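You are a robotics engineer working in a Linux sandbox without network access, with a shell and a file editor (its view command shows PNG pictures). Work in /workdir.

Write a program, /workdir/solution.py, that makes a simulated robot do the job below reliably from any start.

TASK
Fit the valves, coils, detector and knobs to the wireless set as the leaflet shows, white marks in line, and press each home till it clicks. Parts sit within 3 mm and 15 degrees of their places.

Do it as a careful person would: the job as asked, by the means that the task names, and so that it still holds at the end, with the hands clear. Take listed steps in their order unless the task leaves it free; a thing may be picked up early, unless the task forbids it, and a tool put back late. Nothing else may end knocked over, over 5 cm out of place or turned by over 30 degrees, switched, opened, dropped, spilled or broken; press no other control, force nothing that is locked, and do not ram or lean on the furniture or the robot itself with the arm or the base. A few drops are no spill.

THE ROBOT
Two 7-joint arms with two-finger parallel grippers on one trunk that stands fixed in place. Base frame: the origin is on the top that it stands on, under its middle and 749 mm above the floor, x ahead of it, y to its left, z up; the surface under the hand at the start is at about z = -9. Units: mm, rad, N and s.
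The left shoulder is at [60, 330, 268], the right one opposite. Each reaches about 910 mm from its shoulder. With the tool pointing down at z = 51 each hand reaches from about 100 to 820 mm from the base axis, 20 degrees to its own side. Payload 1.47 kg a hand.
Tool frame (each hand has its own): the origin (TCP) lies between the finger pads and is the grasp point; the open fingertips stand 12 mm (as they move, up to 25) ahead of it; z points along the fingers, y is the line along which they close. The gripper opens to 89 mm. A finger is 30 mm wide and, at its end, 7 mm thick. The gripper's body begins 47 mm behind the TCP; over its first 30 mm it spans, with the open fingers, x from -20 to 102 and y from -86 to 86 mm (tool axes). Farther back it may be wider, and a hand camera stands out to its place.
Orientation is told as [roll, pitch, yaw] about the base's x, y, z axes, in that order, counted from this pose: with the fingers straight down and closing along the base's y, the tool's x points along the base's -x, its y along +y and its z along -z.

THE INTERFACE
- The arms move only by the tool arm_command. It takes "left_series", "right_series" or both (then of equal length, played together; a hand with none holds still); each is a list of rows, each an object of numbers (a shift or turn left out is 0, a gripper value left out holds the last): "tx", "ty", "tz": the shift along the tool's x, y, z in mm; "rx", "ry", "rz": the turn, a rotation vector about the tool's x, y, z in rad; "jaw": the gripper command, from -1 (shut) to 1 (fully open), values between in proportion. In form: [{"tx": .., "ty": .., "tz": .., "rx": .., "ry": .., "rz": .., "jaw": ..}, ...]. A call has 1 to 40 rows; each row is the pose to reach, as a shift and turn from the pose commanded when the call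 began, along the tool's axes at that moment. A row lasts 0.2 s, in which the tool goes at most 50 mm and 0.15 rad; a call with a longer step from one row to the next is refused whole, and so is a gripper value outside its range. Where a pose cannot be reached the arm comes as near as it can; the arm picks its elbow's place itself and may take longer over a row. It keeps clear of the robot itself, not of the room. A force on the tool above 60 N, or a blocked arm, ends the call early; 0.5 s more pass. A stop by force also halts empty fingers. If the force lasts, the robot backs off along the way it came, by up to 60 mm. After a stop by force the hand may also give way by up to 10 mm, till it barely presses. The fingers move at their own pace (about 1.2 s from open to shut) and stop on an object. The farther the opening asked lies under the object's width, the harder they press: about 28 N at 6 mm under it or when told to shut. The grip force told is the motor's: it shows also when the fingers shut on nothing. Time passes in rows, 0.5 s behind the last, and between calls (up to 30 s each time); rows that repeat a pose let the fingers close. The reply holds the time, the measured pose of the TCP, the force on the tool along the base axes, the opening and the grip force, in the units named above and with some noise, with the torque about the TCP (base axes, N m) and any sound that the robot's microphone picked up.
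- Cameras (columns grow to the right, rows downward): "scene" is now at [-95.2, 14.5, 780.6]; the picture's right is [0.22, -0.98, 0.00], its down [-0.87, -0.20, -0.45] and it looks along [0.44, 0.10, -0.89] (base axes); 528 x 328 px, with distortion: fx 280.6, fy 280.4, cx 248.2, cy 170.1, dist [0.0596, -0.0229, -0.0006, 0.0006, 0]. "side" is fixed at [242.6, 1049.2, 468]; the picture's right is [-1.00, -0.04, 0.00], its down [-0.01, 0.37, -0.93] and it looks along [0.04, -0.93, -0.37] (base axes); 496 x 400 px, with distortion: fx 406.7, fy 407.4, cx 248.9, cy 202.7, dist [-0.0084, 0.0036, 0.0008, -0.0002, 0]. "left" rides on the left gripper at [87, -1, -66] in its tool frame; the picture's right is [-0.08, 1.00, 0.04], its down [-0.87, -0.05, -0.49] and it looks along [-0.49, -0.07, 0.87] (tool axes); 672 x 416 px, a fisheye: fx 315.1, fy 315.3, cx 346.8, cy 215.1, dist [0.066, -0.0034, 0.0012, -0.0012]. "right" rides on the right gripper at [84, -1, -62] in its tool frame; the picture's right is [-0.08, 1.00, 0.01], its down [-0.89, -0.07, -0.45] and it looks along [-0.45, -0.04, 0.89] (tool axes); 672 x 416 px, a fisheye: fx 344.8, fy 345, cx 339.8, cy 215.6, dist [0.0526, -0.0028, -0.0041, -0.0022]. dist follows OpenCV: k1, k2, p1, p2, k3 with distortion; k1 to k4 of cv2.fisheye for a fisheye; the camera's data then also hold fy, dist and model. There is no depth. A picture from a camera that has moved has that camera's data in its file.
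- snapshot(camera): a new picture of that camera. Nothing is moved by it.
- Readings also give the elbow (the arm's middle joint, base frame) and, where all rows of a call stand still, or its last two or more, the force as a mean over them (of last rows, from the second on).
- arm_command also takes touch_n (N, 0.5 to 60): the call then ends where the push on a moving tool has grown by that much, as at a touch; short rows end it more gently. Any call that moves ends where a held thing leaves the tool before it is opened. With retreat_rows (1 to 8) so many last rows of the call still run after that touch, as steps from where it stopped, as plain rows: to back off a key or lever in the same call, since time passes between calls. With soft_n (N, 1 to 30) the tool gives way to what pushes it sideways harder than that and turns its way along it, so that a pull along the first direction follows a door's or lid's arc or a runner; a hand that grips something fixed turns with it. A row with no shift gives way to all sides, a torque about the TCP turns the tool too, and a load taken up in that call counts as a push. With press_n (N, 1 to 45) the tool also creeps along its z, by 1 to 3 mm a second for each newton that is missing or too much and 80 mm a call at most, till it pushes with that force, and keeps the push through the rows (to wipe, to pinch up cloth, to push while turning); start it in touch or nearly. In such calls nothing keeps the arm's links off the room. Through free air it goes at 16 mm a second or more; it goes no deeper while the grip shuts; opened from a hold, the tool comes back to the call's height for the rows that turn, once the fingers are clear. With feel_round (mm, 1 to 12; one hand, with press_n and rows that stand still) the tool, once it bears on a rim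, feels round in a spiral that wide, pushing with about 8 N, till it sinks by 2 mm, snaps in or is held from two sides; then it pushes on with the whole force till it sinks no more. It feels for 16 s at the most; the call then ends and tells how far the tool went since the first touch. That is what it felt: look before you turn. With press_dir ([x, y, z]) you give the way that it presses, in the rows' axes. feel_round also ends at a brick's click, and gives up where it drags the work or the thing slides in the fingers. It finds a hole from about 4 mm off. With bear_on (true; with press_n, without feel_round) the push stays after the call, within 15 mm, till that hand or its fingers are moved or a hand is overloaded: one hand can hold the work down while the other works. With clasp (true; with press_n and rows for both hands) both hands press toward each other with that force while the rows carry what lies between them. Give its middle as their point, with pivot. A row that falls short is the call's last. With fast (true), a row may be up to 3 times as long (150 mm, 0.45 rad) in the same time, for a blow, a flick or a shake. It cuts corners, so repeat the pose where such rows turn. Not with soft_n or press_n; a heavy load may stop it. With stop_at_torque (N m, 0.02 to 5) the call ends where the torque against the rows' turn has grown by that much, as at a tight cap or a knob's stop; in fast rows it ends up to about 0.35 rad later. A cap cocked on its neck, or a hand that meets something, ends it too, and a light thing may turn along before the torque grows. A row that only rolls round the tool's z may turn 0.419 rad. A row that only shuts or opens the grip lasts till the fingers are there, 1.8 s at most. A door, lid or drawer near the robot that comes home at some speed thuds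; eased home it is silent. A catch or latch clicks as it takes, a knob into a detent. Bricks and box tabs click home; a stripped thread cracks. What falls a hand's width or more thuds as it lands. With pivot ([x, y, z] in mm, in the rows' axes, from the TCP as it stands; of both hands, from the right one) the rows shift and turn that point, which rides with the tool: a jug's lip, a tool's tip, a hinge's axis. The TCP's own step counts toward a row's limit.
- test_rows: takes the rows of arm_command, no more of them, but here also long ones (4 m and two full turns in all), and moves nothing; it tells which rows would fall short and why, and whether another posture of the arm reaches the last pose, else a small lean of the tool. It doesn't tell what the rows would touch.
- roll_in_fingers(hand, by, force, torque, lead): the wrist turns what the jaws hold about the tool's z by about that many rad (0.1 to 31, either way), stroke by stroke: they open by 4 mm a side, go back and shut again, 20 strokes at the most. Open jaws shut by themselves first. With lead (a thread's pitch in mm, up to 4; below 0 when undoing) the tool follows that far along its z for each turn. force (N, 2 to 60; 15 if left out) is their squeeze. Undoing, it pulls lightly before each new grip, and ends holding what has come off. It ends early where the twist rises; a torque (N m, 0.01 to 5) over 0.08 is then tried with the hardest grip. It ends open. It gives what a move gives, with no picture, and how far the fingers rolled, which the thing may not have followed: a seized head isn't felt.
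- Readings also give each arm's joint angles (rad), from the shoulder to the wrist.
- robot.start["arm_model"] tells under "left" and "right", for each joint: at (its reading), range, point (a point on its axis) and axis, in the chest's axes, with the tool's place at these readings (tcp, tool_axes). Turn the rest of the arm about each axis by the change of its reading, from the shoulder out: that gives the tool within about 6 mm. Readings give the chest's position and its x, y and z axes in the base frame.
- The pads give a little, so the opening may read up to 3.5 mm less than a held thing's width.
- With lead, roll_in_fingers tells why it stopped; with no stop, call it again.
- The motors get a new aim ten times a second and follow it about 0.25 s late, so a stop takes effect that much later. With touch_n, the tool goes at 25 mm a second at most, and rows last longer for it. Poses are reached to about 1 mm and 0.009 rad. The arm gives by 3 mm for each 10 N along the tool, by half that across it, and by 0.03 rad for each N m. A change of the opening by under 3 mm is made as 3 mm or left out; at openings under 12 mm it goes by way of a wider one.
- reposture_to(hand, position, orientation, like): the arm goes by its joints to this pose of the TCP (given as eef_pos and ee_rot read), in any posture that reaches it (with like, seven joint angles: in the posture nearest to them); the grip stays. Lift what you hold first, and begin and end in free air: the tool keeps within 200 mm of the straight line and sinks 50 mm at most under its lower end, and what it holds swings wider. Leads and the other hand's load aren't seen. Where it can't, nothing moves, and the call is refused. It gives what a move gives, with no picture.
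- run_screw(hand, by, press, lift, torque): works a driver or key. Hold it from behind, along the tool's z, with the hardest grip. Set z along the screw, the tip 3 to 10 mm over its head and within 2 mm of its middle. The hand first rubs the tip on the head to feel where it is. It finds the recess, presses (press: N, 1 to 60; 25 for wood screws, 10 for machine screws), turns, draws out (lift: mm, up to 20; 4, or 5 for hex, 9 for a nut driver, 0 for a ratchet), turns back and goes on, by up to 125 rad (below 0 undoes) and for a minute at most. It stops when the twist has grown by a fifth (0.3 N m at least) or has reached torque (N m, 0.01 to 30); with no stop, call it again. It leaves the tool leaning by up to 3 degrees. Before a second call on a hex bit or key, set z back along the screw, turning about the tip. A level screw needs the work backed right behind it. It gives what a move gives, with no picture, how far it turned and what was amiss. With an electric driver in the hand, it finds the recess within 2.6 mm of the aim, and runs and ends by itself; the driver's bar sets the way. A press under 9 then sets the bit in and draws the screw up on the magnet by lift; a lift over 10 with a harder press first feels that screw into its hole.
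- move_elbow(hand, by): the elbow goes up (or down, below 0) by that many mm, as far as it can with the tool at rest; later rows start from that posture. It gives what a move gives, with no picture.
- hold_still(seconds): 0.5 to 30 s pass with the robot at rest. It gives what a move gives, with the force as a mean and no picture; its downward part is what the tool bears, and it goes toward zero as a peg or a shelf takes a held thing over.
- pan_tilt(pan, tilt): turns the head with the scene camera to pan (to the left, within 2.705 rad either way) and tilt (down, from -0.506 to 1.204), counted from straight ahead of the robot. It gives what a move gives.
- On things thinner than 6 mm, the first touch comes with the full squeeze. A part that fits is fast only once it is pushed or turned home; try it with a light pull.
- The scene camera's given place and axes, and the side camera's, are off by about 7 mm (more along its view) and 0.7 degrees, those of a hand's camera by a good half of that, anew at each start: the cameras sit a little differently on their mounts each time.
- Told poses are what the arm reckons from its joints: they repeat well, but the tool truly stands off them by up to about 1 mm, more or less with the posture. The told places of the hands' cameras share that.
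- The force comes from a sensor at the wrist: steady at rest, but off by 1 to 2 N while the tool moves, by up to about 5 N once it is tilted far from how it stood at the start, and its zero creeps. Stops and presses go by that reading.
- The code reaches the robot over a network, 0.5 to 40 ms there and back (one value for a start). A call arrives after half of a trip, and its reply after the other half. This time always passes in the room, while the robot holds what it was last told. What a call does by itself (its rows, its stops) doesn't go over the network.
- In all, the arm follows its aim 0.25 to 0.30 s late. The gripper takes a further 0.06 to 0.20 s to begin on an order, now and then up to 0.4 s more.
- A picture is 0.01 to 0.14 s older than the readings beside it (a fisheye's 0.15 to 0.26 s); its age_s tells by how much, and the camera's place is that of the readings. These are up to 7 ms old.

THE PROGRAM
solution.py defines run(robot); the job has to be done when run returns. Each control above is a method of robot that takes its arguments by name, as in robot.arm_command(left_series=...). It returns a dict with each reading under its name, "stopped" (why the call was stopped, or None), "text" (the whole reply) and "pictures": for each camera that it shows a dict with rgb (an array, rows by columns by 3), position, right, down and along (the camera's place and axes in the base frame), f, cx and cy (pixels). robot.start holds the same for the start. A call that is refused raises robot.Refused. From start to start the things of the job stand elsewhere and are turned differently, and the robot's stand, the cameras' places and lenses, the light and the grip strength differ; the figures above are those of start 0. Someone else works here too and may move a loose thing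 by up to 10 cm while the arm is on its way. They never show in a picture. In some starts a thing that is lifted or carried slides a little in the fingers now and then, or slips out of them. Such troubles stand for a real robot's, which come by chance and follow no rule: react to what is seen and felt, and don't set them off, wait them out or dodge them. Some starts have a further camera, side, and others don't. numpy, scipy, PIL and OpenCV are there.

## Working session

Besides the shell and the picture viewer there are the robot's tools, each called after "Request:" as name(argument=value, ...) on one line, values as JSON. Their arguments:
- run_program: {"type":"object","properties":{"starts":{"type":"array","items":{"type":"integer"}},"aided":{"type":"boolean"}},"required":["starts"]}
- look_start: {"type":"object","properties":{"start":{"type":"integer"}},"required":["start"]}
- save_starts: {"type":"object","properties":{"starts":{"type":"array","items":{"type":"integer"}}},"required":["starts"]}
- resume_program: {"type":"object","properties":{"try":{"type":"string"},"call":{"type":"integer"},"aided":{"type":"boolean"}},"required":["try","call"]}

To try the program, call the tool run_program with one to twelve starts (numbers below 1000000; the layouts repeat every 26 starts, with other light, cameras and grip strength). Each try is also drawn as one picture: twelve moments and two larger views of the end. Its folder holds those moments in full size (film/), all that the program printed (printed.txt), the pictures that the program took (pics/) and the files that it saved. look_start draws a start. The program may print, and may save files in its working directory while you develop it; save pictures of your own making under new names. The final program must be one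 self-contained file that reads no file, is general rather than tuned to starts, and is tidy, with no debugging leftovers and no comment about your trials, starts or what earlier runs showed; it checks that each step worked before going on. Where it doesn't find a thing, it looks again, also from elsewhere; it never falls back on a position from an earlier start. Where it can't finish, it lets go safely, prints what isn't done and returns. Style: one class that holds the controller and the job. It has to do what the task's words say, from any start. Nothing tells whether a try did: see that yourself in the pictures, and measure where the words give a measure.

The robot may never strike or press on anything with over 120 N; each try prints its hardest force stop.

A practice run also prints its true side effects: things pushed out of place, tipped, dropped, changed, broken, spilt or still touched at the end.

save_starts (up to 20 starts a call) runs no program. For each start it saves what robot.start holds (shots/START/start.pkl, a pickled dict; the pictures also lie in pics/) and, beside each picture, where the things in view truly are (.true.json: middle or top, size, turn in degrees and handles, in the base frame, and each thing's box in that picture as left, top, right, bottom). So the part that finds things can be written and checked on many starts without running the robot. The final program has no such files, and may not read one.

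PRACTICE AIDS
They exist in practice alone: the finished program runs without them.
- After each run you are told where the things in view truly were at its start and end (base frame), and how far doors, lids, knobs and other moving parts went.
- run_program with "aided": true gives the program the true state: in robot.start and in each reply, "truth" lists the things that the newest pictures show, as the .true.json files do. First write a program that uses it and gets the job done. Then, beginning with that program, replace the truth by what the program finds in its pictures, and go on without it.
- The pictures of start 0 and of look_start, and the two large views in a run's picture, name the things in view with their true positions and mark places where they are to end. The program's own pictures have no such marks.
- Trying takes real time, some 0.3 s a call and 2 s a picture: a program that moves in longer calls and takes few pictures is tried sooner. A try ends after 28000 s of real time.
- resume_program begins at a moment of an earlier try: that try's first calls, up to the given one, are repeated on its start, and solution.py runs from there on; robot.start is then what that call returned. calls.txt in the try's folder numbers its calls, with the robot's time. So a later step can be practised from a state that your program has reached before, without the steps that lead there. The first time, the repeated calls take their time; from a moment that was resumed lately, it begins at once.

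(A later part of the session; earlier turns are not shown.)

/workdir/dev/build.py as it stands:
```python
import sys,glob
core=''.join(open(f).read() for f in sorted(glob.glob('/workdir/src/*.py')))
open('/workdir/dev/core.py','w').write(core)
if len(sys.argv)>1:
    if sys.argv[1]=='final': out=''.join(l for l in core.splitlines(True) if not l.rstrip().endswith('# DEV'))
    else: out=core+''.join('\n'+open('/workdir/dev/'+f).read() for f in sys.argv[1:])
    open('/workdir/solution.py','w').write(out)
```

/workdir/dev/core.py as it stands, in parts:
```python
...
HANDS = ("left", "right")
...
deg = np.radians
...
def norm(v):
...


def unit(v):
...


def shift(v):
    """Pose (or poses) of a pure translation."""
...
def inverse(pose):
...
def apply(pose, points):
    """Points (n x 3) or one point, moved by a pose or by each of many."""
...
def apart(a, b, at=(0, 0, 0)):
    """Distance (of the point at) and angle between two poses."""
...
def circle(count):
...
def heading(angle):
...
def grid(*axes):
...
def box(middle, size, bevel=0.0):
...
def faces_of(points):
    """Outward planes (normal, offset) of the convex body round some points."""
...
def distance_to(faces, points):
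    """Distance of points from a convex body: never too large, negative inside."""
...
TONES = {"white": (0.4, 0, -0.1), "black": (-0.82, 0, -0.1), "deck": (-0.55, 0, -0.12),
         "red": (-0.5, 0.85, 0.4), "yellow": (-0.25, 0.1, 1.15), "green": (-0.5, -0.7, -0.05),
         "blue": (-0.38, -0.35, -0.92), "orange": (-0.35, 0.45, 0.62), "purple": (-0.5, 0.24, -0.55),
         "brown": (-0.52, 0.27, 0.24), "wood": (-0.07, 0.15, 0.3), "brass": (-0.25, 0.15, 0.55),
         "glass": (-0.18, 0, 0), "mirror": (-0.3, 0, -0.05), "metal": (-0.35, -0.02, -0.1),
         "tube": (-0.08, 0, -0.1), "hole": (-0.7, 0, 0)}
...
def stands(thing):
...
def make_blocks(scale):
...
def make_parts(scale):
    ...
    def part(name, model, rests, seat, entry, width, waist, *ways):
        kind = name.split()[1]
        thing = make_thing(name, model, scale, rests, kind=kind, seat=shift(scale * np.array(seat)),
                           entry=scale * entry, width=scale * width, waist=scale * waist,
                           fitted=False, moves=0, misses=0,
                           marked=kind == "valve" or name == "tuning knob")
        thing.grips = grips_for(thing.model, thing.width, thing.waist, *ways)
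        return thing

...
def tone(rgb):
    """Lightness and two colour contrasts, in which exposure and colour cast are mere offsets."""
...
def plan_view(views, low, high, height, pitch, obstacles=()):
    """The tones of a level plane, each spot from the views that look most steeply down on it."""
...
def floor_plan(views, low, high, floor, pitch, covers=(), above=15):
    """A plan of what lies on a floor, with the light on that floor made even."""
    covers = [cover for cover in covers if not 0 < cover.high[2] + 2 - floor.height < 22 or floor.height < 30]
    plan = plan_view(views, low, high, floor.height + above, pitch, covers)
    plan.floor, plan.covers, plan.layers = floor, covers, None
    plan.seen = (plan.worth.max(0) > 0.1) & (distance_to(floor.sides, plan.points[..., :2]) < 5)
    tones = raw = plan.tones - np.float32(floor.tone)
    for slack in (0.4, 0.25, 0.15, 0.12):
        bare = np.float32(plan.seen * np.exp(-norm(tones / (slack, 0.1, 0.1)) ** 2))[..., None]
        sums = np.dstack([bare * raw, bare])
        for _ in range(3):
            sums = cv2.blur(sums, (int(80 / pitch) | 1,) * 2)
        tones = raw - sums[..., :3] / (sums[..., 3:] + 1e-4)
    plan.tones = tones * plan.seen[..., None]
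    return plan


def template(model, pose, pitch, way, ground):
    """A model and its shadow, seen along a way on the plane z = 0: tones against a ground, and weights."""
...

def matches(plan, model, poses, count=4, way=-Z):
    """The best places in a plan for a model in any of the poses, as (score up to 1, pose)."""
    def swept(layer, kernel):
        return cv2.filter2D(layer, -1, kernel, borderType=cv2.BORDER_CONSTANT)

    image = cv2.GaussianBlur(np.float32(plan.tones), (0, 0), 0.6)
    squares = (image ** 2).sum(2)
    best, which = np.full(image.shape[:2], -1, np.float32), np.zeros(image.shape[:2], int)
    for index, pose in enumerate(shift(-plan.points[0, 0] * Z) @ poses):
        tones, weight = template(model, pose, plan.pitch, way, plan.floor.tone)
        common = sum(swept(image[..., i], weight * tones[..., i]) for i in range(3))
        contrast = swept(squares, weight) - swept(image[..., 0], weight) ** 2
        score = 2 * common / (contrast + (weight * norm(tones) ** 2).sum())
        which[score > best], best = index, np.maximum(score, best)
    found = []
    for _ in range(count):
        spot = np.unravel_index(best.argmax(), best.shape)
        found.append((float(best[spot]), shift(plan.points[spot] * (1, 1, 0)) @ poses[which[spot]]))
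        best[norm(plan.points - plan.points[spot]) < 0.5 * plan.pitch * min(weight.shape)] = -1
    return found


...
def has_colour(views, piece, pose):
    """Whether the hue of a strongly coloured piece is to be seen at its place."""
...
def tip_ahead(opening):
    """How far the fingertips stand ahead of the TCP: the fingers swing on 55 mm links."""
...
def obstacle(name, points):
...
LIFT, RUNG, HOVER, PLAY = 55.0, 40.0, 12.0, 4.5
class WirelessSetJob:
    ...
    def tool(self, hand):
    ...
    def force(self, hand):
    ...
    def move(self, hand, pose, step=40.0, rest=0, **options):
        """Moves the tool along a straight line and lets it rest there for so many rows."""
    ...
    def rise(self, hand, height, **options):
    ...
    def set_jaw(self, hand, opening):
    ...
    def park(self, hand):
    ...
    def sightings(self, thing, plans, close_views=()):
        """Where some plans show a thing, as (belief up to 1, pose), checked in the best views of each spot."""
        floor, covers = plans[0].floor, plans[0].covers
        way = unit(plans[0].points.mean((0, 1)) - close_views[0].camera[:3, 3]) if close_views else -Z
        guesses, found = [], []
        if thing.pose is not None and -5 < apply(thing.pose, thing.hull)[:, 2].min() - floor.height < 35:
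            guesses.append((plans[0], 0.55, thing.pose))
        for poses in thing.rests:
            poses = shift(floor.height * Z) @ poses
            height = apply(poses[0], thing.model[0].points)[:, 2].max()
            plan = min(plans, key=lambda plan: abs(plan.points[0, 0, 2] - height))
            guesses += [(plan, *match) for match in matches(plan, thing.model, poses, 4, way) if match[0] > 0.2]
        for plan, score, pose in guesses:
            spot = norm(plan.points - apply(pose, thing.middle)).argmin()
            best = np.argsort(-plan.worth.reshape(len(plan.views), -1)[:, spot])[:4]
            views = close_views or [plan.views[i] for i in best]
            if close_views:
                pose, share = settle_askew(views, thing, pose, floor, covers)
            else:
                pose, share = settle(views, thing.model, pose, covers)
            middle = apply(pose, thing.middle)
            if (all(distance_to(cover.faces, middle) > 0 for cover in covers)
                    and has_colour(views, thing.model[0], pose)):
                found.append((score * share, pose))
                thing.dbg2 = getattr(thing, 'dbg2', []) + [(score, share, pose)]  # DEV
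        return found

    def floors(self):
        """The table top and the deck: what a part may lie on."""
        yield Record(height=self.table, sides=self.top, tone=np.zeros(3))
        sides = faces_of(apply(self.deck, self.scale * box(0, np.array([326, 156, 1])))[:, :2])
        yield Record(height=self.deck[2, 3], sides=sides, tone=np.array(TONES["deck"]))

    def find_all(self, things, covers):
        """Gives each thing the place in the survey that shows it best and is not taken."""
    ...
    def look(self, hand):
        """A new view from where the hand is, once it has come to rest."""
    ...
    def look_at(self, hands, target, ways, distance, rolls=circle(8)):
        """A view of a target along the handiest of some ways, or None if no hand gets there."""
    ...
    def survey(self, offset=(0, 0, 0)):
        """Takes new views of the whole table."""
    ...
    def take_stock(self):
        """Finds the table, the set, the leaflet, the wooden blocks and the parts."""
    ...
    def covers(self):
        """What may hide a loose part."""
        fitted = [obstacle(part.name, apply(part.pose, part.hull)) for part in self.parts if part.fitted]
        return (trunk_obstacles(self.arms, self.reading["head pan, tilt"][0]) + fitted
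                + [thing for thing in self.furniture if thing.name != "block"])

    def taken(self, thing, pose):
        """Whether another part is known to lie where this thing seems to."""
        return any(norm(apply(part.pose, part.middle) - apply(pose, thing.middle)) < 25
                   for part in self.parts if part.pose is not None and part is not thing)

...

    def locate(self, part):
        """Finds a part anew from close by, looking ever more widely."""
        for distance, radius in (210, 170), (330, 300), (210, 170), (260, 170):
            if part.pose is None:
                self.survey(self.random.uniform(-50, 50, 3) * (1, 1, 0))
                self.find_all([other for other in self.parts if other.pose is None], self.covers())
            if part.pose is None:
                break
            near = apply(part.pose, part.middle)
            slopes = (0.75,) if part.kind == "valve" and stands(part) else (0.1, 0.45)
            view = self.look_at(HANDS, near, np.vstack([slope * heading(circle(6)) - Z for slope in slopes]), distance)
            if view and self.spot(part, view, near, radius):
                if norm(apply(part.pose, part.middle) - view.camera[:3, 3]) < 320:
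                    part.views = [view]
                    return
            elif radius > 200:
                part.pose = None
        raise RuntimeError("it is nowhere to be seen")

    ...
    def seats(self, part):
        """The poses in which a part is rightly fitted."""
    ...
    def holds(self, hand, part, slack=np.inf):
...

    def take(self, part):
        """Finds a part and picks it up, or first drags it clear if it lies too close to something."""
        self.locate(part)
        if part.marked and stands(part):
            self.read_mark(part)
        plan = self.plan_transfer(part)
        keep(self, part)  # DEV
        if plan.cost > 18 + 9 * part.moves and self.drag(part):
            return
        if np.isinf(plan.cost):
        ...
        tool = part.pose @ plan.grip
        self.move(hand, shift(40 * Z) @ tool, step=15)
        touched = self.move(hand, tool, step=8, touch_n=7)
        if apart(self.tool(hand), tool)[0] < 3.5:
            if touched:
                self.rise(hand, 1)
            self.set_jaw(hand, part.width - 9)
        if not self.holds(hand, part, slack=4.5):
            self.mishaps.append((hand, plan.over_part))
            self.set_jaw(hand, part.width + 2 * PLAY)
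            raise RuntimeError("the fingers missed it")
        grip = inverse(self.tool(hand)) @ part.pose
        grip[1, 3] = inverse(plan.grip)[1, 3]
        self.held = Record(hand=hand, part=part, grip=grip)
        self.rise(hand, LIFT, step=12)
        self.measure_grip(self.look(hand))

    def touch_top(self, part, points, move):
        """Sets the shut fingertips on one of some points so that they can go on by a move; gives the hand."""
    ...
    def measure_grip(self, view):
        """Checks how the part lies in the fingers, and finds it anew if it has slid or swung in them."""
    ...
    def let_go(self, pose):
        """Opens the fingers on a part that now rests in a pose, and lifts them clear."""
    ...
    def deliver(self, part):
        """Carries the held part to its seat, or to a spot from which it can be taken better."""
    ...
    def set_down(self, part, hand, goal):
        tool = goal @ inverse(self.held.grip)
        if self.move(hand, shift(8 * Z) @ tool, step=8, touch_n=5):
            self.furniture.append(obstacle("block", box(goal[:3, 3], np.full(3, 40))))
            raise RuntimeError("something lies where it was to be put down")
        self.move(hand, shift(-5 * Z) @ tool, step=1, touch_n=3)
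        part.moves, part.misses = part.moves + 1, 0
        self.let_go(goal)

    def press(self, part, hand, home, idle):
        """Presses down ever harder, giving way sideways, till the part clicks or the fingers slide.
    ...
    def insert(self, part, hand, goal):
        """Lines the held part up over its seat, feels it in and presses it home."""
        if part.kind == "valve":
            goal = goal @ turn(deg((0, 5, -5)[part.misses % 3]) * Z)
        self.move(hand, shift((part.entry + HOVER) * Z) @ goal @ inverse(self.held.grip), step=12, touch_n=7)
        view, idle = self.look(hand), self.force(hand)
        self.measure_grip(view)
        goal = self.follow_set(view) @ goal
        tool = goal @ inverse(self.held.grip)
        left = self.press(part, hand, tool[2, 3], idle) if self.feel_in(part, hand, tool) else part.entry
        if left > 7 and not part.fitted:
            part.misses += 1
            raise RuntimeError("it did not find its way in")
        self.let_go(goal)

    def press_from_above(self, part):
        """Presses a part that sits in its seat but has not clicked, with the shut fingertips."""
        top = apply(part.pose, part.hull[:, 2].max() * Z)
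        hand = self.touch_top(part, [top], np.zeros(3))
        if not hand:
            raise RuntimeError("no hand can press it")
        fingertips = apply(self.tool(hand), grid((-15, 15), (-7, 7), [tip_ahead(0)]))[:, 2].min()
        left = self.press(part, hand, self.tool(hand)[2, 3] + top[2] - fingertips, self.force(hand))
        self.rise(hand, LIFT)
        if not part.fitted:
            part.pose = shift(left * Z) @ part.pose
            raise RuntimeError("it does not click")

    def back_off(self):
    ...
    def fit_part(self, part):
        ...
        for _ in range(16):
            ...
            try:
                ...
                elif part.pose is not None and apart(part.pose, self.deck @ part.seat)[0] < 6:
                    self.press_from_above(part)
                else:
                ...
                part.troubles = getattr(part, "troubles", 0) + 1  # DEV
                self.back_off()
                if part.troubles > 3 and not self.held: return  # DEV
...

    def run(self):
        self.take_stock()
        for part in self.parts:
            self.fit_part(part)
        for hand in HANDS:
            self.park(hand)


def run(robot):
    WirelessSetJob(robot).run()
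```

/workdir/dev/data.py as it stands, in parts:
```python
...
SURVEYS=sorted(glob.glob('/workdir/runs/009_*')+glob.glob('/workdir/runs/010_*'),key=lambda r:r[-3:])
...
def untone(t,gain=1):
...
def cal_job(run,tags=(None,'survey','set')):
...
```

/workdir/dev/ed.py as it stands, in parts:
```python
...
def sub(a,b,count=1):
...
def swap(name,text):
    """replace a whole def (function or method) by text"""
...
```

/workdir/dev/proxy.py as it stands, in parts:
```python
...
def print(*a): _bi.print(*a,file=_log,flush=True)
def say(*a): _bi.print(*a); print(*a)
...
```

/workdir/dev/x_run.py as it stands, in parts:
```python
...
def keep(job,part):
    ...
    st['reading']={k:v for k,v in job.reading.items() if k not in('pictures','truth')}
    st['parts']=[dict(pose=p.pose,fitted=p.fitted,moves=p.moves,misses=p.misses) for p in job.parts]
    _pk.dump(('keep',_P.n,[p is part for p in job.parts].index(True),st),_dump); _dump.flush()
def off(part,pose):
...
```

```bash
cd /workdir/dev; cat > tmp.py <<'EOF'
from ed import *
sub('''    covers = [cover for cover in covers if not 0 < cover.high[2] + 2 - floor.height < 22 or floor.height < 30]
    plan = plan_view(views, low, high, floor.height + above, pitch, covers)
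    plan.floor, plan.covers, plan.layers = floor, covers, None
''','''    covers = [cover for cover in covers if cover.name != floor.name]
    plan = plan_view(views, low, high, floor.height + above, pitch, covers)
    plan.floor, plan.covers, plan.layers = floor, covers, None
    plan.way = unit(plan.points.mean((0, 1)) - views[0].camera[:3, 3]) if len(views) == 1 else -Z
''')
sub('def matches(plan, model, poses, count=4, way=-Z):','def matches(plan, model, poses, count=4):')
sub('template(model, pose, plan.pitch, way, plan.floor.tone)','template(model, pose, plan.pitch, plan.way, plan.floor.tone)')
swap('.floors','''    def floors(self):
        """What a part may lie on: the table top, then the deck."""
        yield Record(name="table", height=self.table, sides=self.top, tone=np.zeros(3))
        sides = faces_of(apply(self.deck, self.scale * box(0, np.array([326, 156, 1])))[:, :2])
        yield Record(name="set", height=self.deck[2, 3], sides=sides, tone=np.array(TONES["deck"]))
''')
sub('''        way = unit(plans[0].points.mean((0, 1)) - close_views[0].camera[:3, 3]) if close_views else -Z
''','')
sub('matches(plan, thing.model, poses, 4, way)','matches(plan, thing.model, poses)')
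EOF
python3 tmp.py; python3 build.py proxy.py x_run.py; sed -i 's/\],V)$/],V[:2])/' tdrop.py; grep -n "sightings" tdrop.py; OMP_NUM_THREADS=1 timeout 570 python3 tdrop.py
```

```text
22:        for floor in j.floors(): j.sightings(p,[floor_plan(V[:1],near-170,near+170,floor,2.5,j.covers())],V[:2])
157/0 t21 D G  B [0.39*0.27 d135 t114] [0.50*0.20 d46 t0] 3s
158/0 t0 D G [0.45*0.57 d1 t0] B [0.22*0.71 d166 t0] [0.45*0.30 d137 t90] 4s
161/0 t0 D G  B [0.50*0.85 d201 t0] [0.62*0.36 d181 t110] 4s
165/0 t0 D G [0.55*0.47 d1 t0] B [0.56*0.39 d137 t110] [0.44*0.38 d218 t120] 4s
170/0 t0 D G  B [0.49*0.43 d183 t128] [0.40*0.46 d187 t17] 4s
171/0 t0 D G  B [0.63*0.35 d173 t110] [0.58*0.36 d139 t110] 4s
176/0 t23 D G [0.51*0.36 d6 t15] B [0.49*0.16 d188 t0] [0.34*0.20 d21 t110] 3s
178/0 t110 D G  B [0.43*0.37 d144 t128] [0.52*0.30 d108 t110] 4s
157/1 t0 D G  B [0.52*0.50 d139 t130] [0.43*0.32 d160 t22] 4s
161/1 t24 D G  B [0.46*0.36 d199 t0] [0.49*0.22 d194 t110] 5s
165/1 t22 D G  B [0.53*0.47 d175 t110] [0.47*0.44 d168 t110] 4s
170/1 t21 D G  B [0.54*0.44 d105 t110] [0.37*0.56 d112 t114] 4s
171/1 t0 D G [0.45*0.51 d2 t0] B [0.61*0.40 d139 t110] [0.63*0.36 d164 t110] 4s
176/1 t110 T G [0.63*0.50 d2 t114] B [0.60*0.40 d9 t32] [0.48*0.28 d102 t110] 5s
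178/1 t0 D G [0.56*0.31 d3 t0] [0.43*0.12 d8 t110] B [0.49*0.37 d150 t110] [0.42*0.33 d177 t110] 4s
157/2 t90 D G [0.87*0.83 d1 t90] [0.83*0.74 d2 t17] B [0.70*0.49 d183 t90] [0.50*0.55 d120 t16] 3s
161/2 t0 D G [0.90*0.73 d3 t0] [0.88*0.49 d3 t90] B [0.54*0.58 d209 t24] [0.54*0.55 d217 t90] 3s
165/2 t87 D G [0.86*0.70 d2 t90] [0.85*0.63 d1 t0] B [0.53*0.48 d109 t0] [0.52*0.36 d107 t90] 3s
170/2 t90 D G [0.85*0.76 d1 t90] [0.83*0.55 d1 t0] B [0.59*0.42 d66 t0] [0.60*0.29 d62 t90] 3s
176/2 t0 D G [0.86*0.77 d1 t0] [0.85*0.54 d2 t90] B [0.54*0.24 d181 t0] [0.54*0.19 d99 t90] 3s
178/2 t0 D G [0.91*0.78 d0 t0] [0.91*0.50 d1 t90] B [0.66*0.64 d173 t25] [0.65*0.55 d180 t71] 3s
158/3 t90 D G [0.74*0.55 d3 t90] B [0.53*0.49 d153 t90] [0.75*0.34 d24 t0] 5s
161/3 t90 D G [0.82*0.56 d2 t90] B [0.74*0.35 d26 t0] [0.60*0.34 d128 t4] 3s
165/3 t105 D G  B [0.53*0.37 d141 t90] [0.61*0.27 d71 t15] 5s
171/3 t90 T G [0.78*0.76 d0 t90] B [0.73*0.30 d218 t90] [0.76*0.23 d226 t0] 5s
176/3 t90 D G [0.77*0.61 d0 t90] B [0.83*0.33 d33 t18] [0.67*0.23 d184 t0] 4s
178/3 t86 D G  B [0.53*0.25 d50 t5] [0.61*0.18 d143 t72] 5s
157/4 t124 T G [0.63*0.73 d3 t116] B [0.72*0.40 d131 t5] [0.71*0.28 d20 t0] 5s
158/4 t85 D G  B [0.64*0.51 d13 t84] [0.84*0.34 d38 t0] 4s
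176/4 t89 T G [0.54*0.79 d1 t88] B [0.76*0.31 d131 t15] [0.69*0.34 d38 t21] 5s
157/5 t91 T G [0.91*0.84 d1 t91] B [0.67*0.24 d66 t91] [0.78*0.18 d45 t0] 4s
158/5 t0 D G [0.86*0.75 d5 t19] B [0.76*0.43 d18 t15] [0.53*0.28 d137 t91] 6s
170/5 t91 D G  B [0.88*0.55 d18 t91] [0.57*0.20 d141 t91] 7s
171/5 t91 T G [0.89*0.96 d1 t91] B [0.79*0.41 d165 t20] [0.63*0.26 d53 t0] 7s
176/5 t85 D G  B [0.81*0.46 d12 t88] [0.76*0.28 d53 t0] 7s
178/5 t91 T G [0.88*0.91 d1 t91] B [0.76*0.21 d45 t0] [0.71*0.22 d174 t0] 6s
157/6 t87 D G [0.80*0.66 d1 t87] B [0.77*0.49 d37 t7] [0.73*0.40 d52 t87] 5s
158/6 t7 D G  B [0.59*0.48 d173 t13] [0.67*0.35 d63 t0] 5s
171/6 t0 D G  B [0.56*0.45 d114 t19] [0.74*0.29 d73 t0] 5s
176/6 t81 D G [0.88*0.61 d1 t79] B [0.82*0.53 d52 t99] [0.84*0.31 d44 t87] 4s
178/6 t90 D G [0.88*0.66 d2 t93] B [0.61*0.50 d197 t0] [0.82*0.34 d32 t0] 5s
157/7 t87 T G [0.83*0.79 d1 t87] B [0.79*0.46 d55 t87] [0.78*0.35 d36 t87] 4s
158/7 t87 D G [0.89*0.83 d1 t87] B [0.87*0.62 d42 t10] [0.64*0.69 d126 t8] 3s
165/7 t87 D G [0.90*0.75 d1 t87] B [0.91*0.58 d36 t10] [0.87*0.49 d36 t75] 4s
170/7 t87 D G [0.90*0.73 d1 t87] B [0.92*0.45 d47 t1] [0.67*0.54 d92 t10] 3s
178/7 t87 D G [0.95*0.64 d1 t87] B [0.83*0.43 d55 t87] [0.94*0.30 d37 t0] 4s
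157/8 t89 D G [0.84*0.74 d1 t90] B [0.76*0.52 d36 t8] [0.44*0.67 d55 t87] 3s
158/8 t87 T G [0.49*0.61 d6 t86] B [0.76*0.67 d50 t87] [0.83*0.53 d39 t19] 4s
165/8 t87 T G [0.90*0.79 d1 t87] B [0.81*0.48 d37 t76] [0.91*0.40 d35 t0] 3s
176/8 t89 D G [0.84*0.70 d1 t89] B [0.76*0.40 d36 t15] [0.69*0.21 d43 t87] 2s
178/8 t87 T G [0.94*0.77 d0 t87] B [0.88*0.56 d57 t87] [0.92*0.50 d51 t15] 4s
165/9 t87 T G [0.87*0.77 d1 t87] B [0.76*0.73 d33 t108] [0.81*0.59 d49 t87] 4s
170/9 t16 D G  B [0.73*0.33 d21 t14] [0.61*0.26 d51 t87] 2s
171/9 t87 T G [0.92*0.85 d1 t87] B [0.94*0.51 d35 t16] [0.92*0.49 d53 t87] 4s
178/9 t87 T G [0.92*0.50 d5 t87] B [0.95*0.63 d51 t5] [0.91*0.43 d41 t96] 4s
```

```bash
cd /workdir/dev; cat > tmp.py <<'EOF'
from ed import *
swap('.floors','''    def floors(self):
        """What a part may lie on: the table top and the deck."""
        yield Record(name="table", height=self.table, sides=self.top, tone=np.zeros(3))
        sides = faces_of(apply(self.deck, self.scale * box(0, np.array([326, 156, 1])))[:, :2])
        yield Record(name="set", height=self.deck[2, 3], sides=sides, tone=np.array(TONES["deck"]))
''')
swap('.spot','''    def ranked(self, part, sightings, near, radius):
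        """Sightings of a part, best first; doubtful are those far off and those where the fingers missed it."""
        found = []
        for belief, pose in sightings:
            middle = apply(pose, part.middle)
            doubt = 0.25 * norm(middle - near) / radius + 0.1 * sum(norm(middle - at) < 15 for at in part.missed_at)
            if not self.taken(part, pose):
                found.append((belief - doubt, pose))
        print("spot", part.name, [(round(b, 2), round(norm(apply(p, part.middle) - near)), round(p[2, 2], 2)) for b, p in sorted(found, key=lambda s: -s[0])[:3]])  # DEV
        return sorted(found, key=lambda sighting: -sighting[0])

    def spot(self, part, distance, radius, least):
        """Looks from two sides at where a part is thought to be; gives the poses that the views bear out."""
        near, part.views = apply(part.pose, part.middle), []
        for slopes in (0.1, 0.45), (0.45, 0.8):
            slopes = (0.75,) if part.kind == "valve" and stands(part) else slopes
            ways = unit(np.vstack([slope * heading(circle(6)) - Z for slope in slopes]))
            for view in part.views:
                ways = ways[ways @ unit(near - view.camera[:3, 3]) < 0.88]
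            part.views += filter(None, [self.look_at(HANDS, near, ways, distance)])
        if not part.views:
            return []
        plans = [floor_plan(part.views[:1], near - radius, near + radius, floor, 2.5, self.covers())
                 for floor in itertools.islice(self.floors(), 1 + part.astray)]
        for other in self.parts:
            if other is not part and other.pose is not None and not other.fitted:
                was = apply(other.pose, other.middle)
                found = self.ranked(other, self.sightings(other, plans[:1]), was, 250) if norm(was - near) < 120 else []
                if found and found[0][0] > 0.45:
                    other.pose = found[0][1]
        found = [sighting for plan in plans for sighting in self.sightings(part, [plan], part.views)]
        return [pose for belief, pose in self.ranked(part, found, near, radius) if belief > least - 0.06 * part.astray]

    def leads(self, part):
        """Yields poses in which a part may lie: as last known, somewhere round there, anywhere on the table."""
        if part.pose is not None:
            yield part.pose
            yield from self.spot(part, 330, 300, 0.12)[:2]
        for _ in range(2):
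            part.pose = None
            self.survey(self.random.uniform(-50, 50, 3) * (1, 1, 0))
            self.find_all([other for other in self.parts if other.pose is None], self.covers())
            if part.pose is not None:
                yield part.pose
            if part.astray:
                yield from self.deck @ shift(np.outer((-90, 90), X)) @ part.rests[0][0]
''')
swap('.locate','''    def locate(self, part):
        """Finds a part anew from close by."""
        for lead in self.leads(part):
            part.pose = lead
            found = self.spot(part, 210, 170, 0.25)
            if found:
                part.pose = found[0]
                print("located", off(part, part.pose))  # DEV
                return
        part.pose = None
        raise LookupError("it is nowhere to be seen")
''')
sub('fitted=False, moves=0, misses=0,','fitted=False, seated=False, astray=False, moves=0, misses=0, missed_at=[],')
sub('''            self.mishaps.append((hand, plan.over_part))
            self.set_jaw(hand, part.width + 2 * PLAY)
''','''            self.mishaps.append((hand, plan.over_part))
            part.missed_at.append(apply(part.pose, part.middle))
            self.set_jaw(hand, part.width + 2 * PLAY)
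''')
sub('''        self.rise(hand, LIFT, step=12)
        self.measure_grip(self.look(hand))
''','''        if part.astray and self.rise(hand, 12, step=2, touch_n=7):
            part.missed_at.append(apply(part.pose, part.middle))
            part.fitted = self.at_seat(part)
            self.let_go(part.pose)
            raise RuntimeError("it does not come away")
        self.rise(hand, LIFT, step=12)
        self.measure_grip(self.look(hand))
''')
sub('''    def take(self, part):
''','''    def at_seat(self, part):
        distance, angle = apart(part.pose, self.seats(part))
        return bool(((distance < 3) & (angle < deg(15))).any())

    def take(self, part):
''')
sub('''        part.moves, part.misses = part.moves + 1, 0
''','''        part.moves, part.misses, part.astray = part.moves + 1, 0, False
''')
sub('''            raise RuntimeError("it did not find its way in")
        self.let_go(goal)
''','''            raise RuntimeError("it did not find its way in")
        part.seated = True
        self.let_go(goal)
''')
swap('.press_from_above','''    def press_from_above(self, part):
        """Presses a part that sits in its seat but has not clicked, with the shut fingertips."""
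        part.seated, part.astray = False, True
        top = apply(part.pose, part.hull[:, 2].max() * Z)
        hand = self.touch_top(part, [top], np.zeros(3))
        if not hand:
            raise RuntimeError("no hand can press it")
        fingertips = apply(self.tool(hand), grid((-15, 15), (-7, 7), [tip_ahead(0)]))[:, 2].min()
        self.press(part, hand, self.tool(hand)[2, 3] + top[2] - fingertips, self.force(hand))
        self.rise(hand, LIFT)
        if not part.fitted:
            raise RuntimeError("it does not click")
''')
swap('.back_off','''    def floor_under(self, part, pose):
        """The pose in which a part comes to lie if it sinks straight down from a pose."""
        height = max((floor.height for floor in self.floors() if distance_to(floor.sides, pose[:2, 3]) < 10),
                     default=self.table)
        return shift((height - apply(pose, part.hull)[:, 2].min()) * Z) @ pose

    def back_off(self):
        """After a failed step: gives up a part that has left the fingers, and lifts a low hand."""
        held = self.held
        if held and not self.holds(held.hand, held.part):
            held.part.astray = True
            self.let_go(self.floor_under(held.part, self.tool(held.hand) @ held.grip))
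        for hand in HANDS:
            if self.tool(hand)[2, 3] < 180:
                self.rise(hand, 40, step=12)

    def put_away(self):
        """Lowers the held part till it rests on something, and lets it go."""
        hand, part, grip = self.held.hand, self.held.part, self.held.grip
        self.move(hand, self.floor_under(part, self.tool(hand) @ grip) @ inverse(grip), step=8, touch_n=4)
        part.astray = True
        self.let_go(self.tool(hand) @ grip)
''')
swap('.fit_part','''    def next_step(self, part):
        if self.held:
            self.deliver(part)
        elif part.seated:
            self.press_from_above(part)
        else:
            self.take(part)

    def fit_part(self, part):
        """Takes one step after another with a part till it has clicked home, or leaves it be."""
        for _ in range(16):
            if part.fitted:
                break
            try:
                self.next_step(part)
            except LookupError as trouble:
                say("LOST", part.name, repr(trouble)[:90])  # DEV
                part.trouble = trouble
                break
            except (RuntimeError, ValueError, self.robot.Refused) as trouble:
                say("TROUBLE", part.name, str(trouble)[:90] if isinstance(trouble, RuntimeError) else _tb.format_exc()[-600:])  # DEV
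                self.troubles = getattr(self, "troubles", 0) + 1  # DEV
                part.trouble = trouble
                self.back_off()
                assert self.troubles < 14, "stuck"  # DEV
        if self.held:
            self.put_away()

    def withdraw(self):
        """Parks the arms; one that finds no way there is lifted clear."""
        for hand in HANDS:
            try:
                self.park(hand)
            except RuntimeError:
                self.rise(hand, 60)
''')
swap('.run','''    def run(self):
        try:
            self.take_stock()
            for part in 2 * self.parts:
                self.fit_part(part)
        except (RuntimeError, self.robot.Refused) as trouble:
            print(f"The job is not done: {trouble}.")
        self.withdraw()
        for part in self.parts:
            if not part.fitted:
                print(f"The {part.name} is not fitted: {part.trouble}.")
                say("NOT FITTED", part.name)  # DEV
''')
sub('missed_at=[],','missed_at=[],\n                           trouble="it came loose or was not reached",')
sub('''        if any(False):''','',0) if False else None
EOF
python3 tmp.py; sed -i "s/moves=p.moves,misses=p.misses)/moves=p.moves,misses=p.misses,astray=p.astray)/" proxy.py; python3 build.py proxy.py x_run.py; python3 -m pyflakes core.py 2>/dev/null | head; grep -n "def run" -A12 ../src/h_job.py | tail -22; cat t4c.py | head -30
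```

```text
278:    def run(self):
279-        try:
280-            self.take_stock()
281-            for part in 2 * self.parts:
282-                self.fit_part(part)
283-        except (RuntimeError, self.robot.Refused) as trouble:
284-            print(f"The job is not done: {trouble}.")
285-        self.withdraw()
286-        for part in self.parts:
287-            if not part.fitted:
288-                print(f"The {part.name} is not fitted: {part.trouble}.")
289-                say("NOT FITTED", part.name)  # DEV
290-
--
292:def run(robot):
293-    WirelessSetJob(robot).run()
from data import *
def one(run):
    D,j=cal_job(run); t2=time.time()
    j.find_all(j.parts[6:]); o=[]
    for p in j.parts[6:]:
        T=[np.array(t['centre']) for k,t in D.truth.items() if k.startswith(p.name)]
        good=max([b for b,c,tk in p.dbg if min(norm(c-x) for x in T)<12]+[0]); bad=max([b for b,c,tk in p.dbg if min(norm(c-x) for x in T)>=12]+[0])
        e=99 if p.pose is None else min(norm(apply(p.pose,p.middle)-x) for x in T)
        o.append(f"{good*100:.0f}/{bad*100:.0f}"+(f"[{p.name} {e:.0f}]" if e>4.5 else ''))
    return f"{run[-3:]} {' '.join(o)}"
print(' | '.join(Pool(2).imap(one,[r for r in SURVEYS if len(sys.argv)<2 or r[-3:] in sys.argv])))
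```

```bash
cd /workdir/dev; cat > t4c.py <<'EOF'
from data import *
def one(run):
    D,j=cal_job(run); t2=time.time()
    j.find_all(j.parts,j.covers()); o=[]
    for p in j.parts:
        T=[np.array(t['centre']) for k,t in D.truth.items() if k.startswith(p.name)]
        good=max([b for b,c,tk in p.dbg if min(norm(c-x) for x in T)<12]+[0]); bad=max([b for b,c,tk in p.dbg if min(norm(c-x) for x in T)>=12 and not tk]+[0])
        e=99 if p.pose is None else min(norm(apply(p.pose,p.middle)-x) for x in T)
        o.append(f"{good*100:.0f}/{bad*100:.0f}"+(f"[{p.name} {e:.0f}]" if e>4.5 else '')+('(tipped)' if p.kind=='knob' and p.pose is not None and not stands(p) else ''))
    return f"{run[-3:]} {' '.join(o)}"
print('\n'.join(Pool(2).imap(one,[r for r in SURVEYS if len(sys.argv)<2 or r[-3:] in sys.argv])))
EOF
OMP_NUM_THREADS=1 timeout 570 python3 t4c.py; tail -5 ../solution.py
```

```text
104 71/0 71/0 74/41 77/14 79/14 75/16 72/40 68/53 68/47 78/54
105 64/0 64/0 85/34 83/16 77/9 84/16 83/48 75/49 76/46 46/32[blue valve 6]
106 65/0 65/0 84/35 85/4 81/5 79/16 75/42 73/49 64/41 83/48
108 61/27 61/27 78/16 74/13 85/18 71/16 79/49 79/47 84/53 82/54
109 70/17 70/17 85/35 78/20 75/13 86/17 75/44 73/52 79/49 76/53
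110 68/17 68/17 87/28 68/14 73/22 87/21 80/50 75/55 88/54 83/54
111 68/20 68/20 86/34 86/13 82/19 89/16 86/55 78/49 78/45 83/56
112 60/14 60/14 86/33 81/9 77/22 87/15 50/51[red valve 37] 54/50 70/56 45/17[blue valve 7]
113 66/0 66/0 84/30 73/13 80/8 90/16 71/50 72/45 73/47 79/51
114 68/22 68/22 88/19 75/12 86/23 77/17 74/47 77/53 76/55 80/51
115 64/0 64/0 79/39 73/7 88/19 82/11 76/55 66/44 80/46 83/48
116 59/0 59/0 75/18 78/12 85/19 87/18 64/57 72/49 57/48 79/52
117 54/23 54/23 91/46 82/22 86/21 89/18 80/52 81/47 70/48 55/49
118 57/18 57/18 82/35 82/16 86/17 89/13 83/47 77/49 83/52 80/51
119 58/17 58/17 88/14 73/11 87/13 88/14 78/49 72/46 78/44 82/48
120 68/15 68/15 85/1 75/11 79/20 86/13 67/56 79/55 63/55 71/57
121 57/29 57/27 87/23 81/12 81/21 77/23 85/55 81/49 84/37 84/51
122 67/0 67/0 90/38 84/21 86/20 88/15 68/49 60/50 38/27[green valve 6] 61/50
123 59/0 59/0 0/46[small knob 684](tipped) 75/7 89/17 92/17 48/42[red valve 5] 74/49 74/47 75/49
124 59/19 59/19 91/45 82/16 82/21 83/11 71/52 56/45 75/51 77/48
125 61/17 61/17 90/35 82/10 79/21 83/30 76/54 73/49 75/53 77/50
126 57/15 57/18 89/44 85/15 79/18 88/16 74/47 80/55 80/47 71/36
127 59/16 59/16 78/18 73/12 87/17 80/30 55/47 63/43 71/44 76/44
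129 68/17 68/17 78/37 88/21 88/12 91/14 69/48 68/48 69/45 76/59
    global _P
    _P=Proxy(robot); j=WirelessSetJob(_P)
    try: j.run()
    except Exception: say(_tb.format_exc()[-900:])
    say('real',round(_tm.time()-_P.t0),'cpu',round(_tm.process_time()))
```

```bash
cd /workdir/dev; cat > tmp.py <<'EOF'
from data import *
ims=[]
for s in ('123','117','124','104'):
    run=[r for r in SURVEYS if r[-3:]==s][0]
    D,j=cal_job(run); p=j.parts[2]; j.find_all([p],j.covers())
    print(s,D.truth['small knob']['centre'],D.truth['small knob']['tilt'],[(round(sc,2),round(sh,2),apply(P,p.middle).round(),round(P[2,2],1)) for sc,sh,P in sorted(p.dbg2,key=lambda x:-x[0]*x[1])[:4]])
    pts=[np.array(D.truth['small knob']['centre'])]+[c for b,c,tk in p.dbg if norm(c-D.truth['small knob']['centre'])>12][:2]
    for c in pts:
        pl=plan_view(j.views,c[:2]-70,c[:2]+70,j.table+15,0.5)
        ims.append(np.ascontiguousarray(untone(pl.tones+tone([150,150,150]))[::-1,::-1]))
cv2.imwrite('/workdir/v/a.png',np.vstack([np.hstack([cv2.resize(i,(280,280)) for i in ims[k::3]]) for k in range(3)]))
EOF
OMP_NUM_THREADS=1 python3 tmp.py
```

```text
123 [148.0, 304.0, 8.0] 0 [(0.76, np.float64(0.61), array([ 389., -336.,    8.]), np.float64(0.0)), (0.73, np.float64(0.56), array([ 309., -293.,    8.]), np.float64(0.0)), (0.7, np.float64(0.57), array([ 322., -354.,    8.]), np.float64(1.0)), (0.72, np.float64(0.53), array([ 387., -338.,    8.]), np.float64(1.0))]
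117 [249.0, 221.0, 7.0] 0 [(0.96, np.float64(0.94), array([249., 221.,   6.]), np.float64(1.0)), (0.96, np.float64(0.73), array([249., 221.,   7.]), np.float64(-0.0)), (0.75, np.float64(0.61), array([ 288., -345.,    7.]), np.float64(-0.0)), (0.72, np.float64(0.58), array([ 298., -412.,    6.]), np.float64(1.0))]
124 [425.0, 272.0, 8.0] 0 [(0.96, np.float64(0.95), array([426., 272.,   8.]), np.float64(1.0)), (0.95, np.float64(0.7), array([426., 272.,   8.]), np.float64(-0.0)), (0.79, np.float64(0.57), array([ 408., -357.,    8.]), np.float64(0.0)), (0.77, np.float64(0.5), array([ 420., -293.,    8.]), np.float64(-0.0))]
104 [149.0, 255.0, 3.0] 0 [(0.82, np.float64(0.9), array([149., 255.,   3.]), np.float64(1.0)), (0.85, np.float64(0.5), array([150., 256.,   3.]), np.float64(0.0)), (0.76, np.float64(0.54), array([ 234., -229.,    3.]), np.float64(-0.0)), (0.76, np.float64(0.52), array([ 306., -247.,    3.]), np.float64(0.0))]
```

View /workdir/v/a.png

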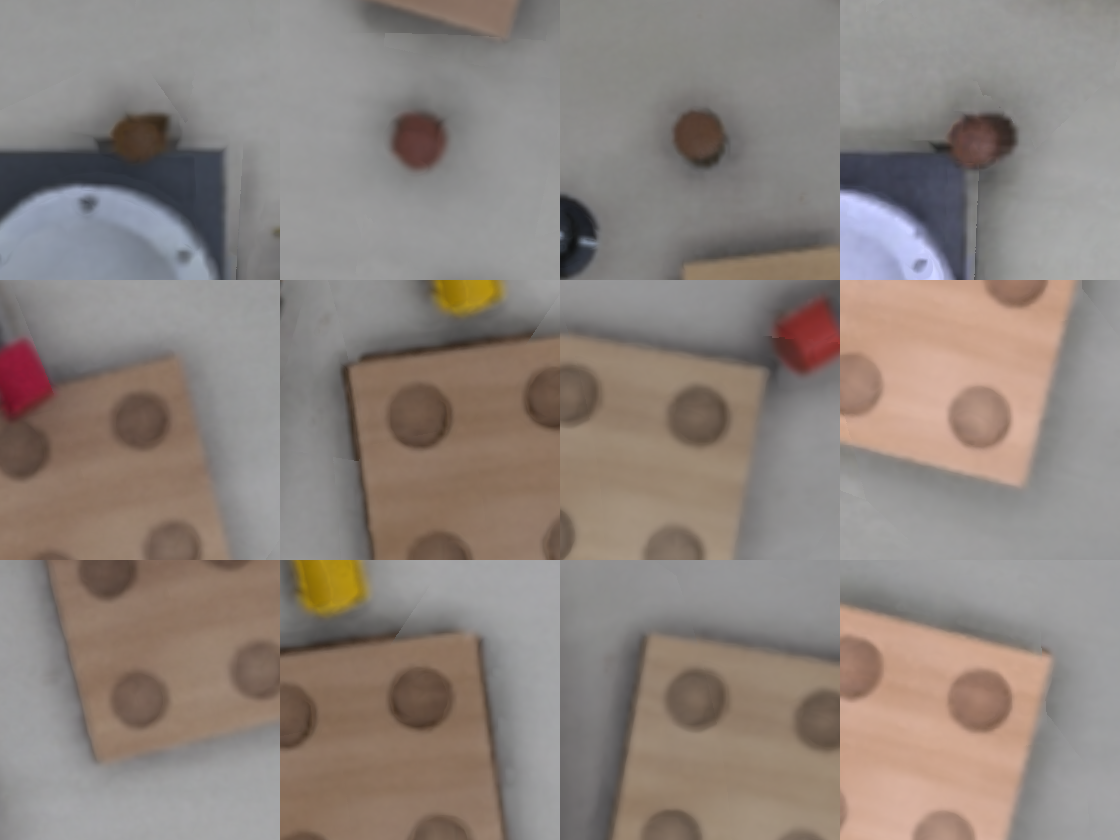

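```bash
cd /workdir; cat src/c_arm.py | sed -n 60,148p
```

```text
        change = columns @ np.linalg.solve(jacobian @ columns + 1e-3 * np.eye(6), rest)
        postures = np.clip(postures + ease + change[..., 0], low, high)


def stock_seeds(arm, poses, count):
    """For each pose so many stock postures near it, the last joint rolled to suit."""
    seeds = arm.stock[arm.index.query(posture_key(poses), count)[1].ravel()]
    tool, _, axes = forward(arm, seeds)
    have, want = tool[:, :3, 0], np.repeat(poses[:, :3, 0], count, 0)
    seeds[:, 6] = np.arctan2((np.cross(have, want) * axes[:, 6]).sum(1), (have * want).sum(1))
    return seeds


def tip_ahead(opening):
    """How far the fingertips stand ahead of the TCP: the fingers swing on 55 mm links."""
    return np.sqrt(55.0 ** 2 - (opening / 2 - 9.0) ** 2) - 30.0


def hand_balls(opening, closing_to, camera):
    """The gripper as rows of (x, y, z, radius, comfortable clearance) in the tool frame."""
    half, tip, knuckle = opening / 2, tip_ahead(closing_to), tip_ahead(opening)
    balls = []
    for side in (-1, 1):
        for x in (-15, -5, 5, 15):
            balls += [(x, side * y, z, 0, 5) for y, z in (
                (closing_to / 2 + 2, tip), (half, tip), (half + 7.5, knuckle),
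                (half + 8.5, knuckle - 12), (half + 11, knuckle - 25), (half + 14, knuckle - 36))]
        for x in (-8, 8):
            balls += [(x, side * (half + 12), knuckle - 46, 10, 6),
                      (x, side * (half + 28), knuckle - 61, 14, 8),
                      (x, side * (half / 2 + 40), -72, 16, 8)]
        balls += [(0, side * 28, -69, 23, 10), (0, side * 26, -95, 33, 10), (0, side * 15, -125, 41, 12),
                  (-56, side * 15, -88, 6, 8), (-56, side * 15, -119, 6, 8)]
    balls += [(0, 0, -69, 23, 10), (-42, 0, -104, 20, 8), (0, 0, -165, 45, 15), (0, 0, -210, 47, 20),
              (0, 0, -250, 50, 25)]
    housing = apply(camera, -10 * Z)
    balls += [(*housing, 24, 10), (*(housing + [35, 0, -140]) / 2, 16, 10)]
    return np.array(balls, float)


def link_balls(places, axes):
    """Middles, radii and comfortable clearances of balls that cover wrist, forearm and elbow."""
    shoulder, elbow, wrist = places[:, 1], places[:, 3], places[:, 5]
    back = axes[:, 4] * np.sign(((elbow - wrist) * axes[:, 4]).sum(1))[:, None]
    middles = [wrist + 32 * axes[:, 5], wrist - 32 * axes[:, 5], wrist + 70 * back,
               wrist + 140 * back, wrist + 210 * back, (wrist + 250 * back + elbow) / 2,
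               elbow, (shoulder + elbow) / 2]
    return np.stack(middles, 1), np.array([50, 50, 68, 56, 56, 75, 85, 80.0]), np.full(8, 30.0)


def obstacle(name, points):
    return Record(name=name, points=points, faces=faces_of(points),
                  low=points.min(0), high=points.max(0))


def capsule(a, b, radius):
    ball = lathe(radius * heading(deg(np.arange(-75, 76, 30)))[:, :2], sides=12)
    return np.r_[ball + a, ball + b]


def trunk_obstacles(arms, pan, berth=0):
    """The post that carries the head and the columns under the shoulders, widened by a berth."""
    post = [lathe([(58, -12), (58, 50)], sides=12), lathe([(38 + berth, 50), (38 + berth, 100)], sides=12),
            box((15, 0, 112), (130, 46, 34)), capsule((-10, 0, 140), (-140, 0, 780), 34 + berth)]
    found = [obstacle("post", apply(turn(pan * Z), points)) for points in post]
    for hand, arm in arms.items():
        shoulder = arm.points[0]
        foot = shoulder * [1, 1, 0]
        found += [obstacle(hand, points) for points in (
            box(foot - 10 * Z, (168, 124, 20)), lathe([(65, 0), (65, 14)], foot, sides=12),
            capsule(foot + 40 * Z, shoulder, 56 + berth), capsule(shoulder, shoulder, 65 + berth))]
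    return found


def crowding(middles, radii, comfort, obstacles, margin):
    """A cost for how near each row of balls comes to the obstacles; infinite within margin."""
    slack = np.full(middles.shape[:2], np.inf)
    reach = (radii + comfort + np.max(margin))[:, None]
    low, high = middles - reach, middles + reach
    row_low, row_high = low.min(1), high.max(1)
    for thing in obstacles:
        rows = np.flatnonzero(((row_low < thing.high) & (row_high > thing.low)).all(1))
        row, ball = np.nonzero(((low[rows] < thing.high) & (high[rows] > thing.low)).all(2))
        near = rows[row], ball
        slack[near] = np.minimum(slack[near], distance_to(thing.faces, middles[near]) - radii[ball])
    cost = (np.clip(1 - slack / comfort, 0, 1) ** 2).max(1)
    return np.where(slack.min(1) < margin, np.inf, 4 * cost)
```

```bash
cd /workdir/dev; cat > tmp.py <<'EOF'
from ed import *
sub('def matches(plan, model, poses, count=4):','def matches(plan, model, poses, count):')
sub('''            guesses += [(plan, *match) for match in matches(plan, thing.model, poses) if match[0] > 0.2]
''','''            guesses += [(plan, score, pose) for score, pose in matches(plan, thing.model, poses, 9)
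                        if score > 0.2 and not self.in_block(thing, pose)][:4]
''')
sub('''            if (all(distance_to(cover.faces, middle) > 0 for cover in covers)
                    and has_colour(views, thing.model[0], pose)):''','''            if (all(distance_to(cover.faces, middle) > 0 for cover in covers)
                    and has_colour(views, thing.model[0], pose) and not self.in_block(thing, pose)):''')
sub('''    def taken(self, thing, pose):''','''    def in_block(self, thing, pose):
        """Whether a thing would lie inside a wooden block, whose holes look much like knobs."""
        return any(distance_to(block.faces, apply(pose, thing.middle) - 3 * Z) < 0
                   for block in self.furniture if block.name == "block")

    def taken(self, thing, pose):''')
sub('''[thing for thing in self.furniture if thing.name != "block"])''','''[thing for thing in self.furniture if thing.name in ("set", "leaflet")])''')
sub('obstacle("block", box(goal[:3, 3], np.full(3, 40)))','obstacle("unknown", box(goal[:3, 3], np.full(3, 40)))')
EOF
python3 tmp.py; python3 build.py proxy.py x_run.py
python3 - <<'EOF'
s=open('/workdir/dev/t4c.py').read()
s=s.replace("    j.find_all(j.parts,j.covers())","""    P=j.parts; j.parts=[]
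    for b in make_blocks(j.scale):
        j.find_all([b],j.covers()+j.furniture[-1:])
        if b.pose is not None: j.furniture.append(obstacle('block',apply(b.pose,b.hull)))
        if b.pose is None or norm(apply(b.pose,b.middle)-D.truth[[k for k in D.truth if b.name.split()[0] in k and 'block' in k][0]]['centre'])>8: print(run[-3:],b.name,'off')
    j.parts=P; j.find_all(j.parts,j.covers())""")
open('/workdir/dev/t4c.py','w').write(s)
EOF
OMP_NUM_THREADS=1 timeout 570 python3 t4c.py
```

```text
multiprocessing.pool.RemoteTraceback: 
"""
Traceback (most recent call last):
  File "/workdir/dev/t4c.py", line 8, in one
    if b.pose is None or norm(apply(b.pose,b.middle)-D.truth[[k for k in D.truth if b.name.split()[0] in k and 'block' in k][0]]['centre'])>8: print(run[-3:],b.name,'off')
                                                             ~~~~~~~~~~~~~~~~~~~~~~~~~~~~~~~~~~~~~~~~~~~~~~~~~~~~~~~~~~~~~~~^^^
IndexError: list index out of range
"""

The above exception was the direct cause of the following exception:

Traceback (most recent call last):
  File "/workdir/dev/t4c.py", line 16, in <module>
    print('\n'.join(Pool(2).imap(one,[r for r in SURVEYS if len(sys.argv)<2 or r[-3:] in sys.argv])))
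          ~~~~~~~~~^^^^^^^^^^^^^^^^^^^^^^^^^^^^^^^^^^^^^^^^^^^^^^^^^^^^^^^^^^^^^^^^^^^^^^^^^^^^^^^^^
IndexError: list index out of range
```

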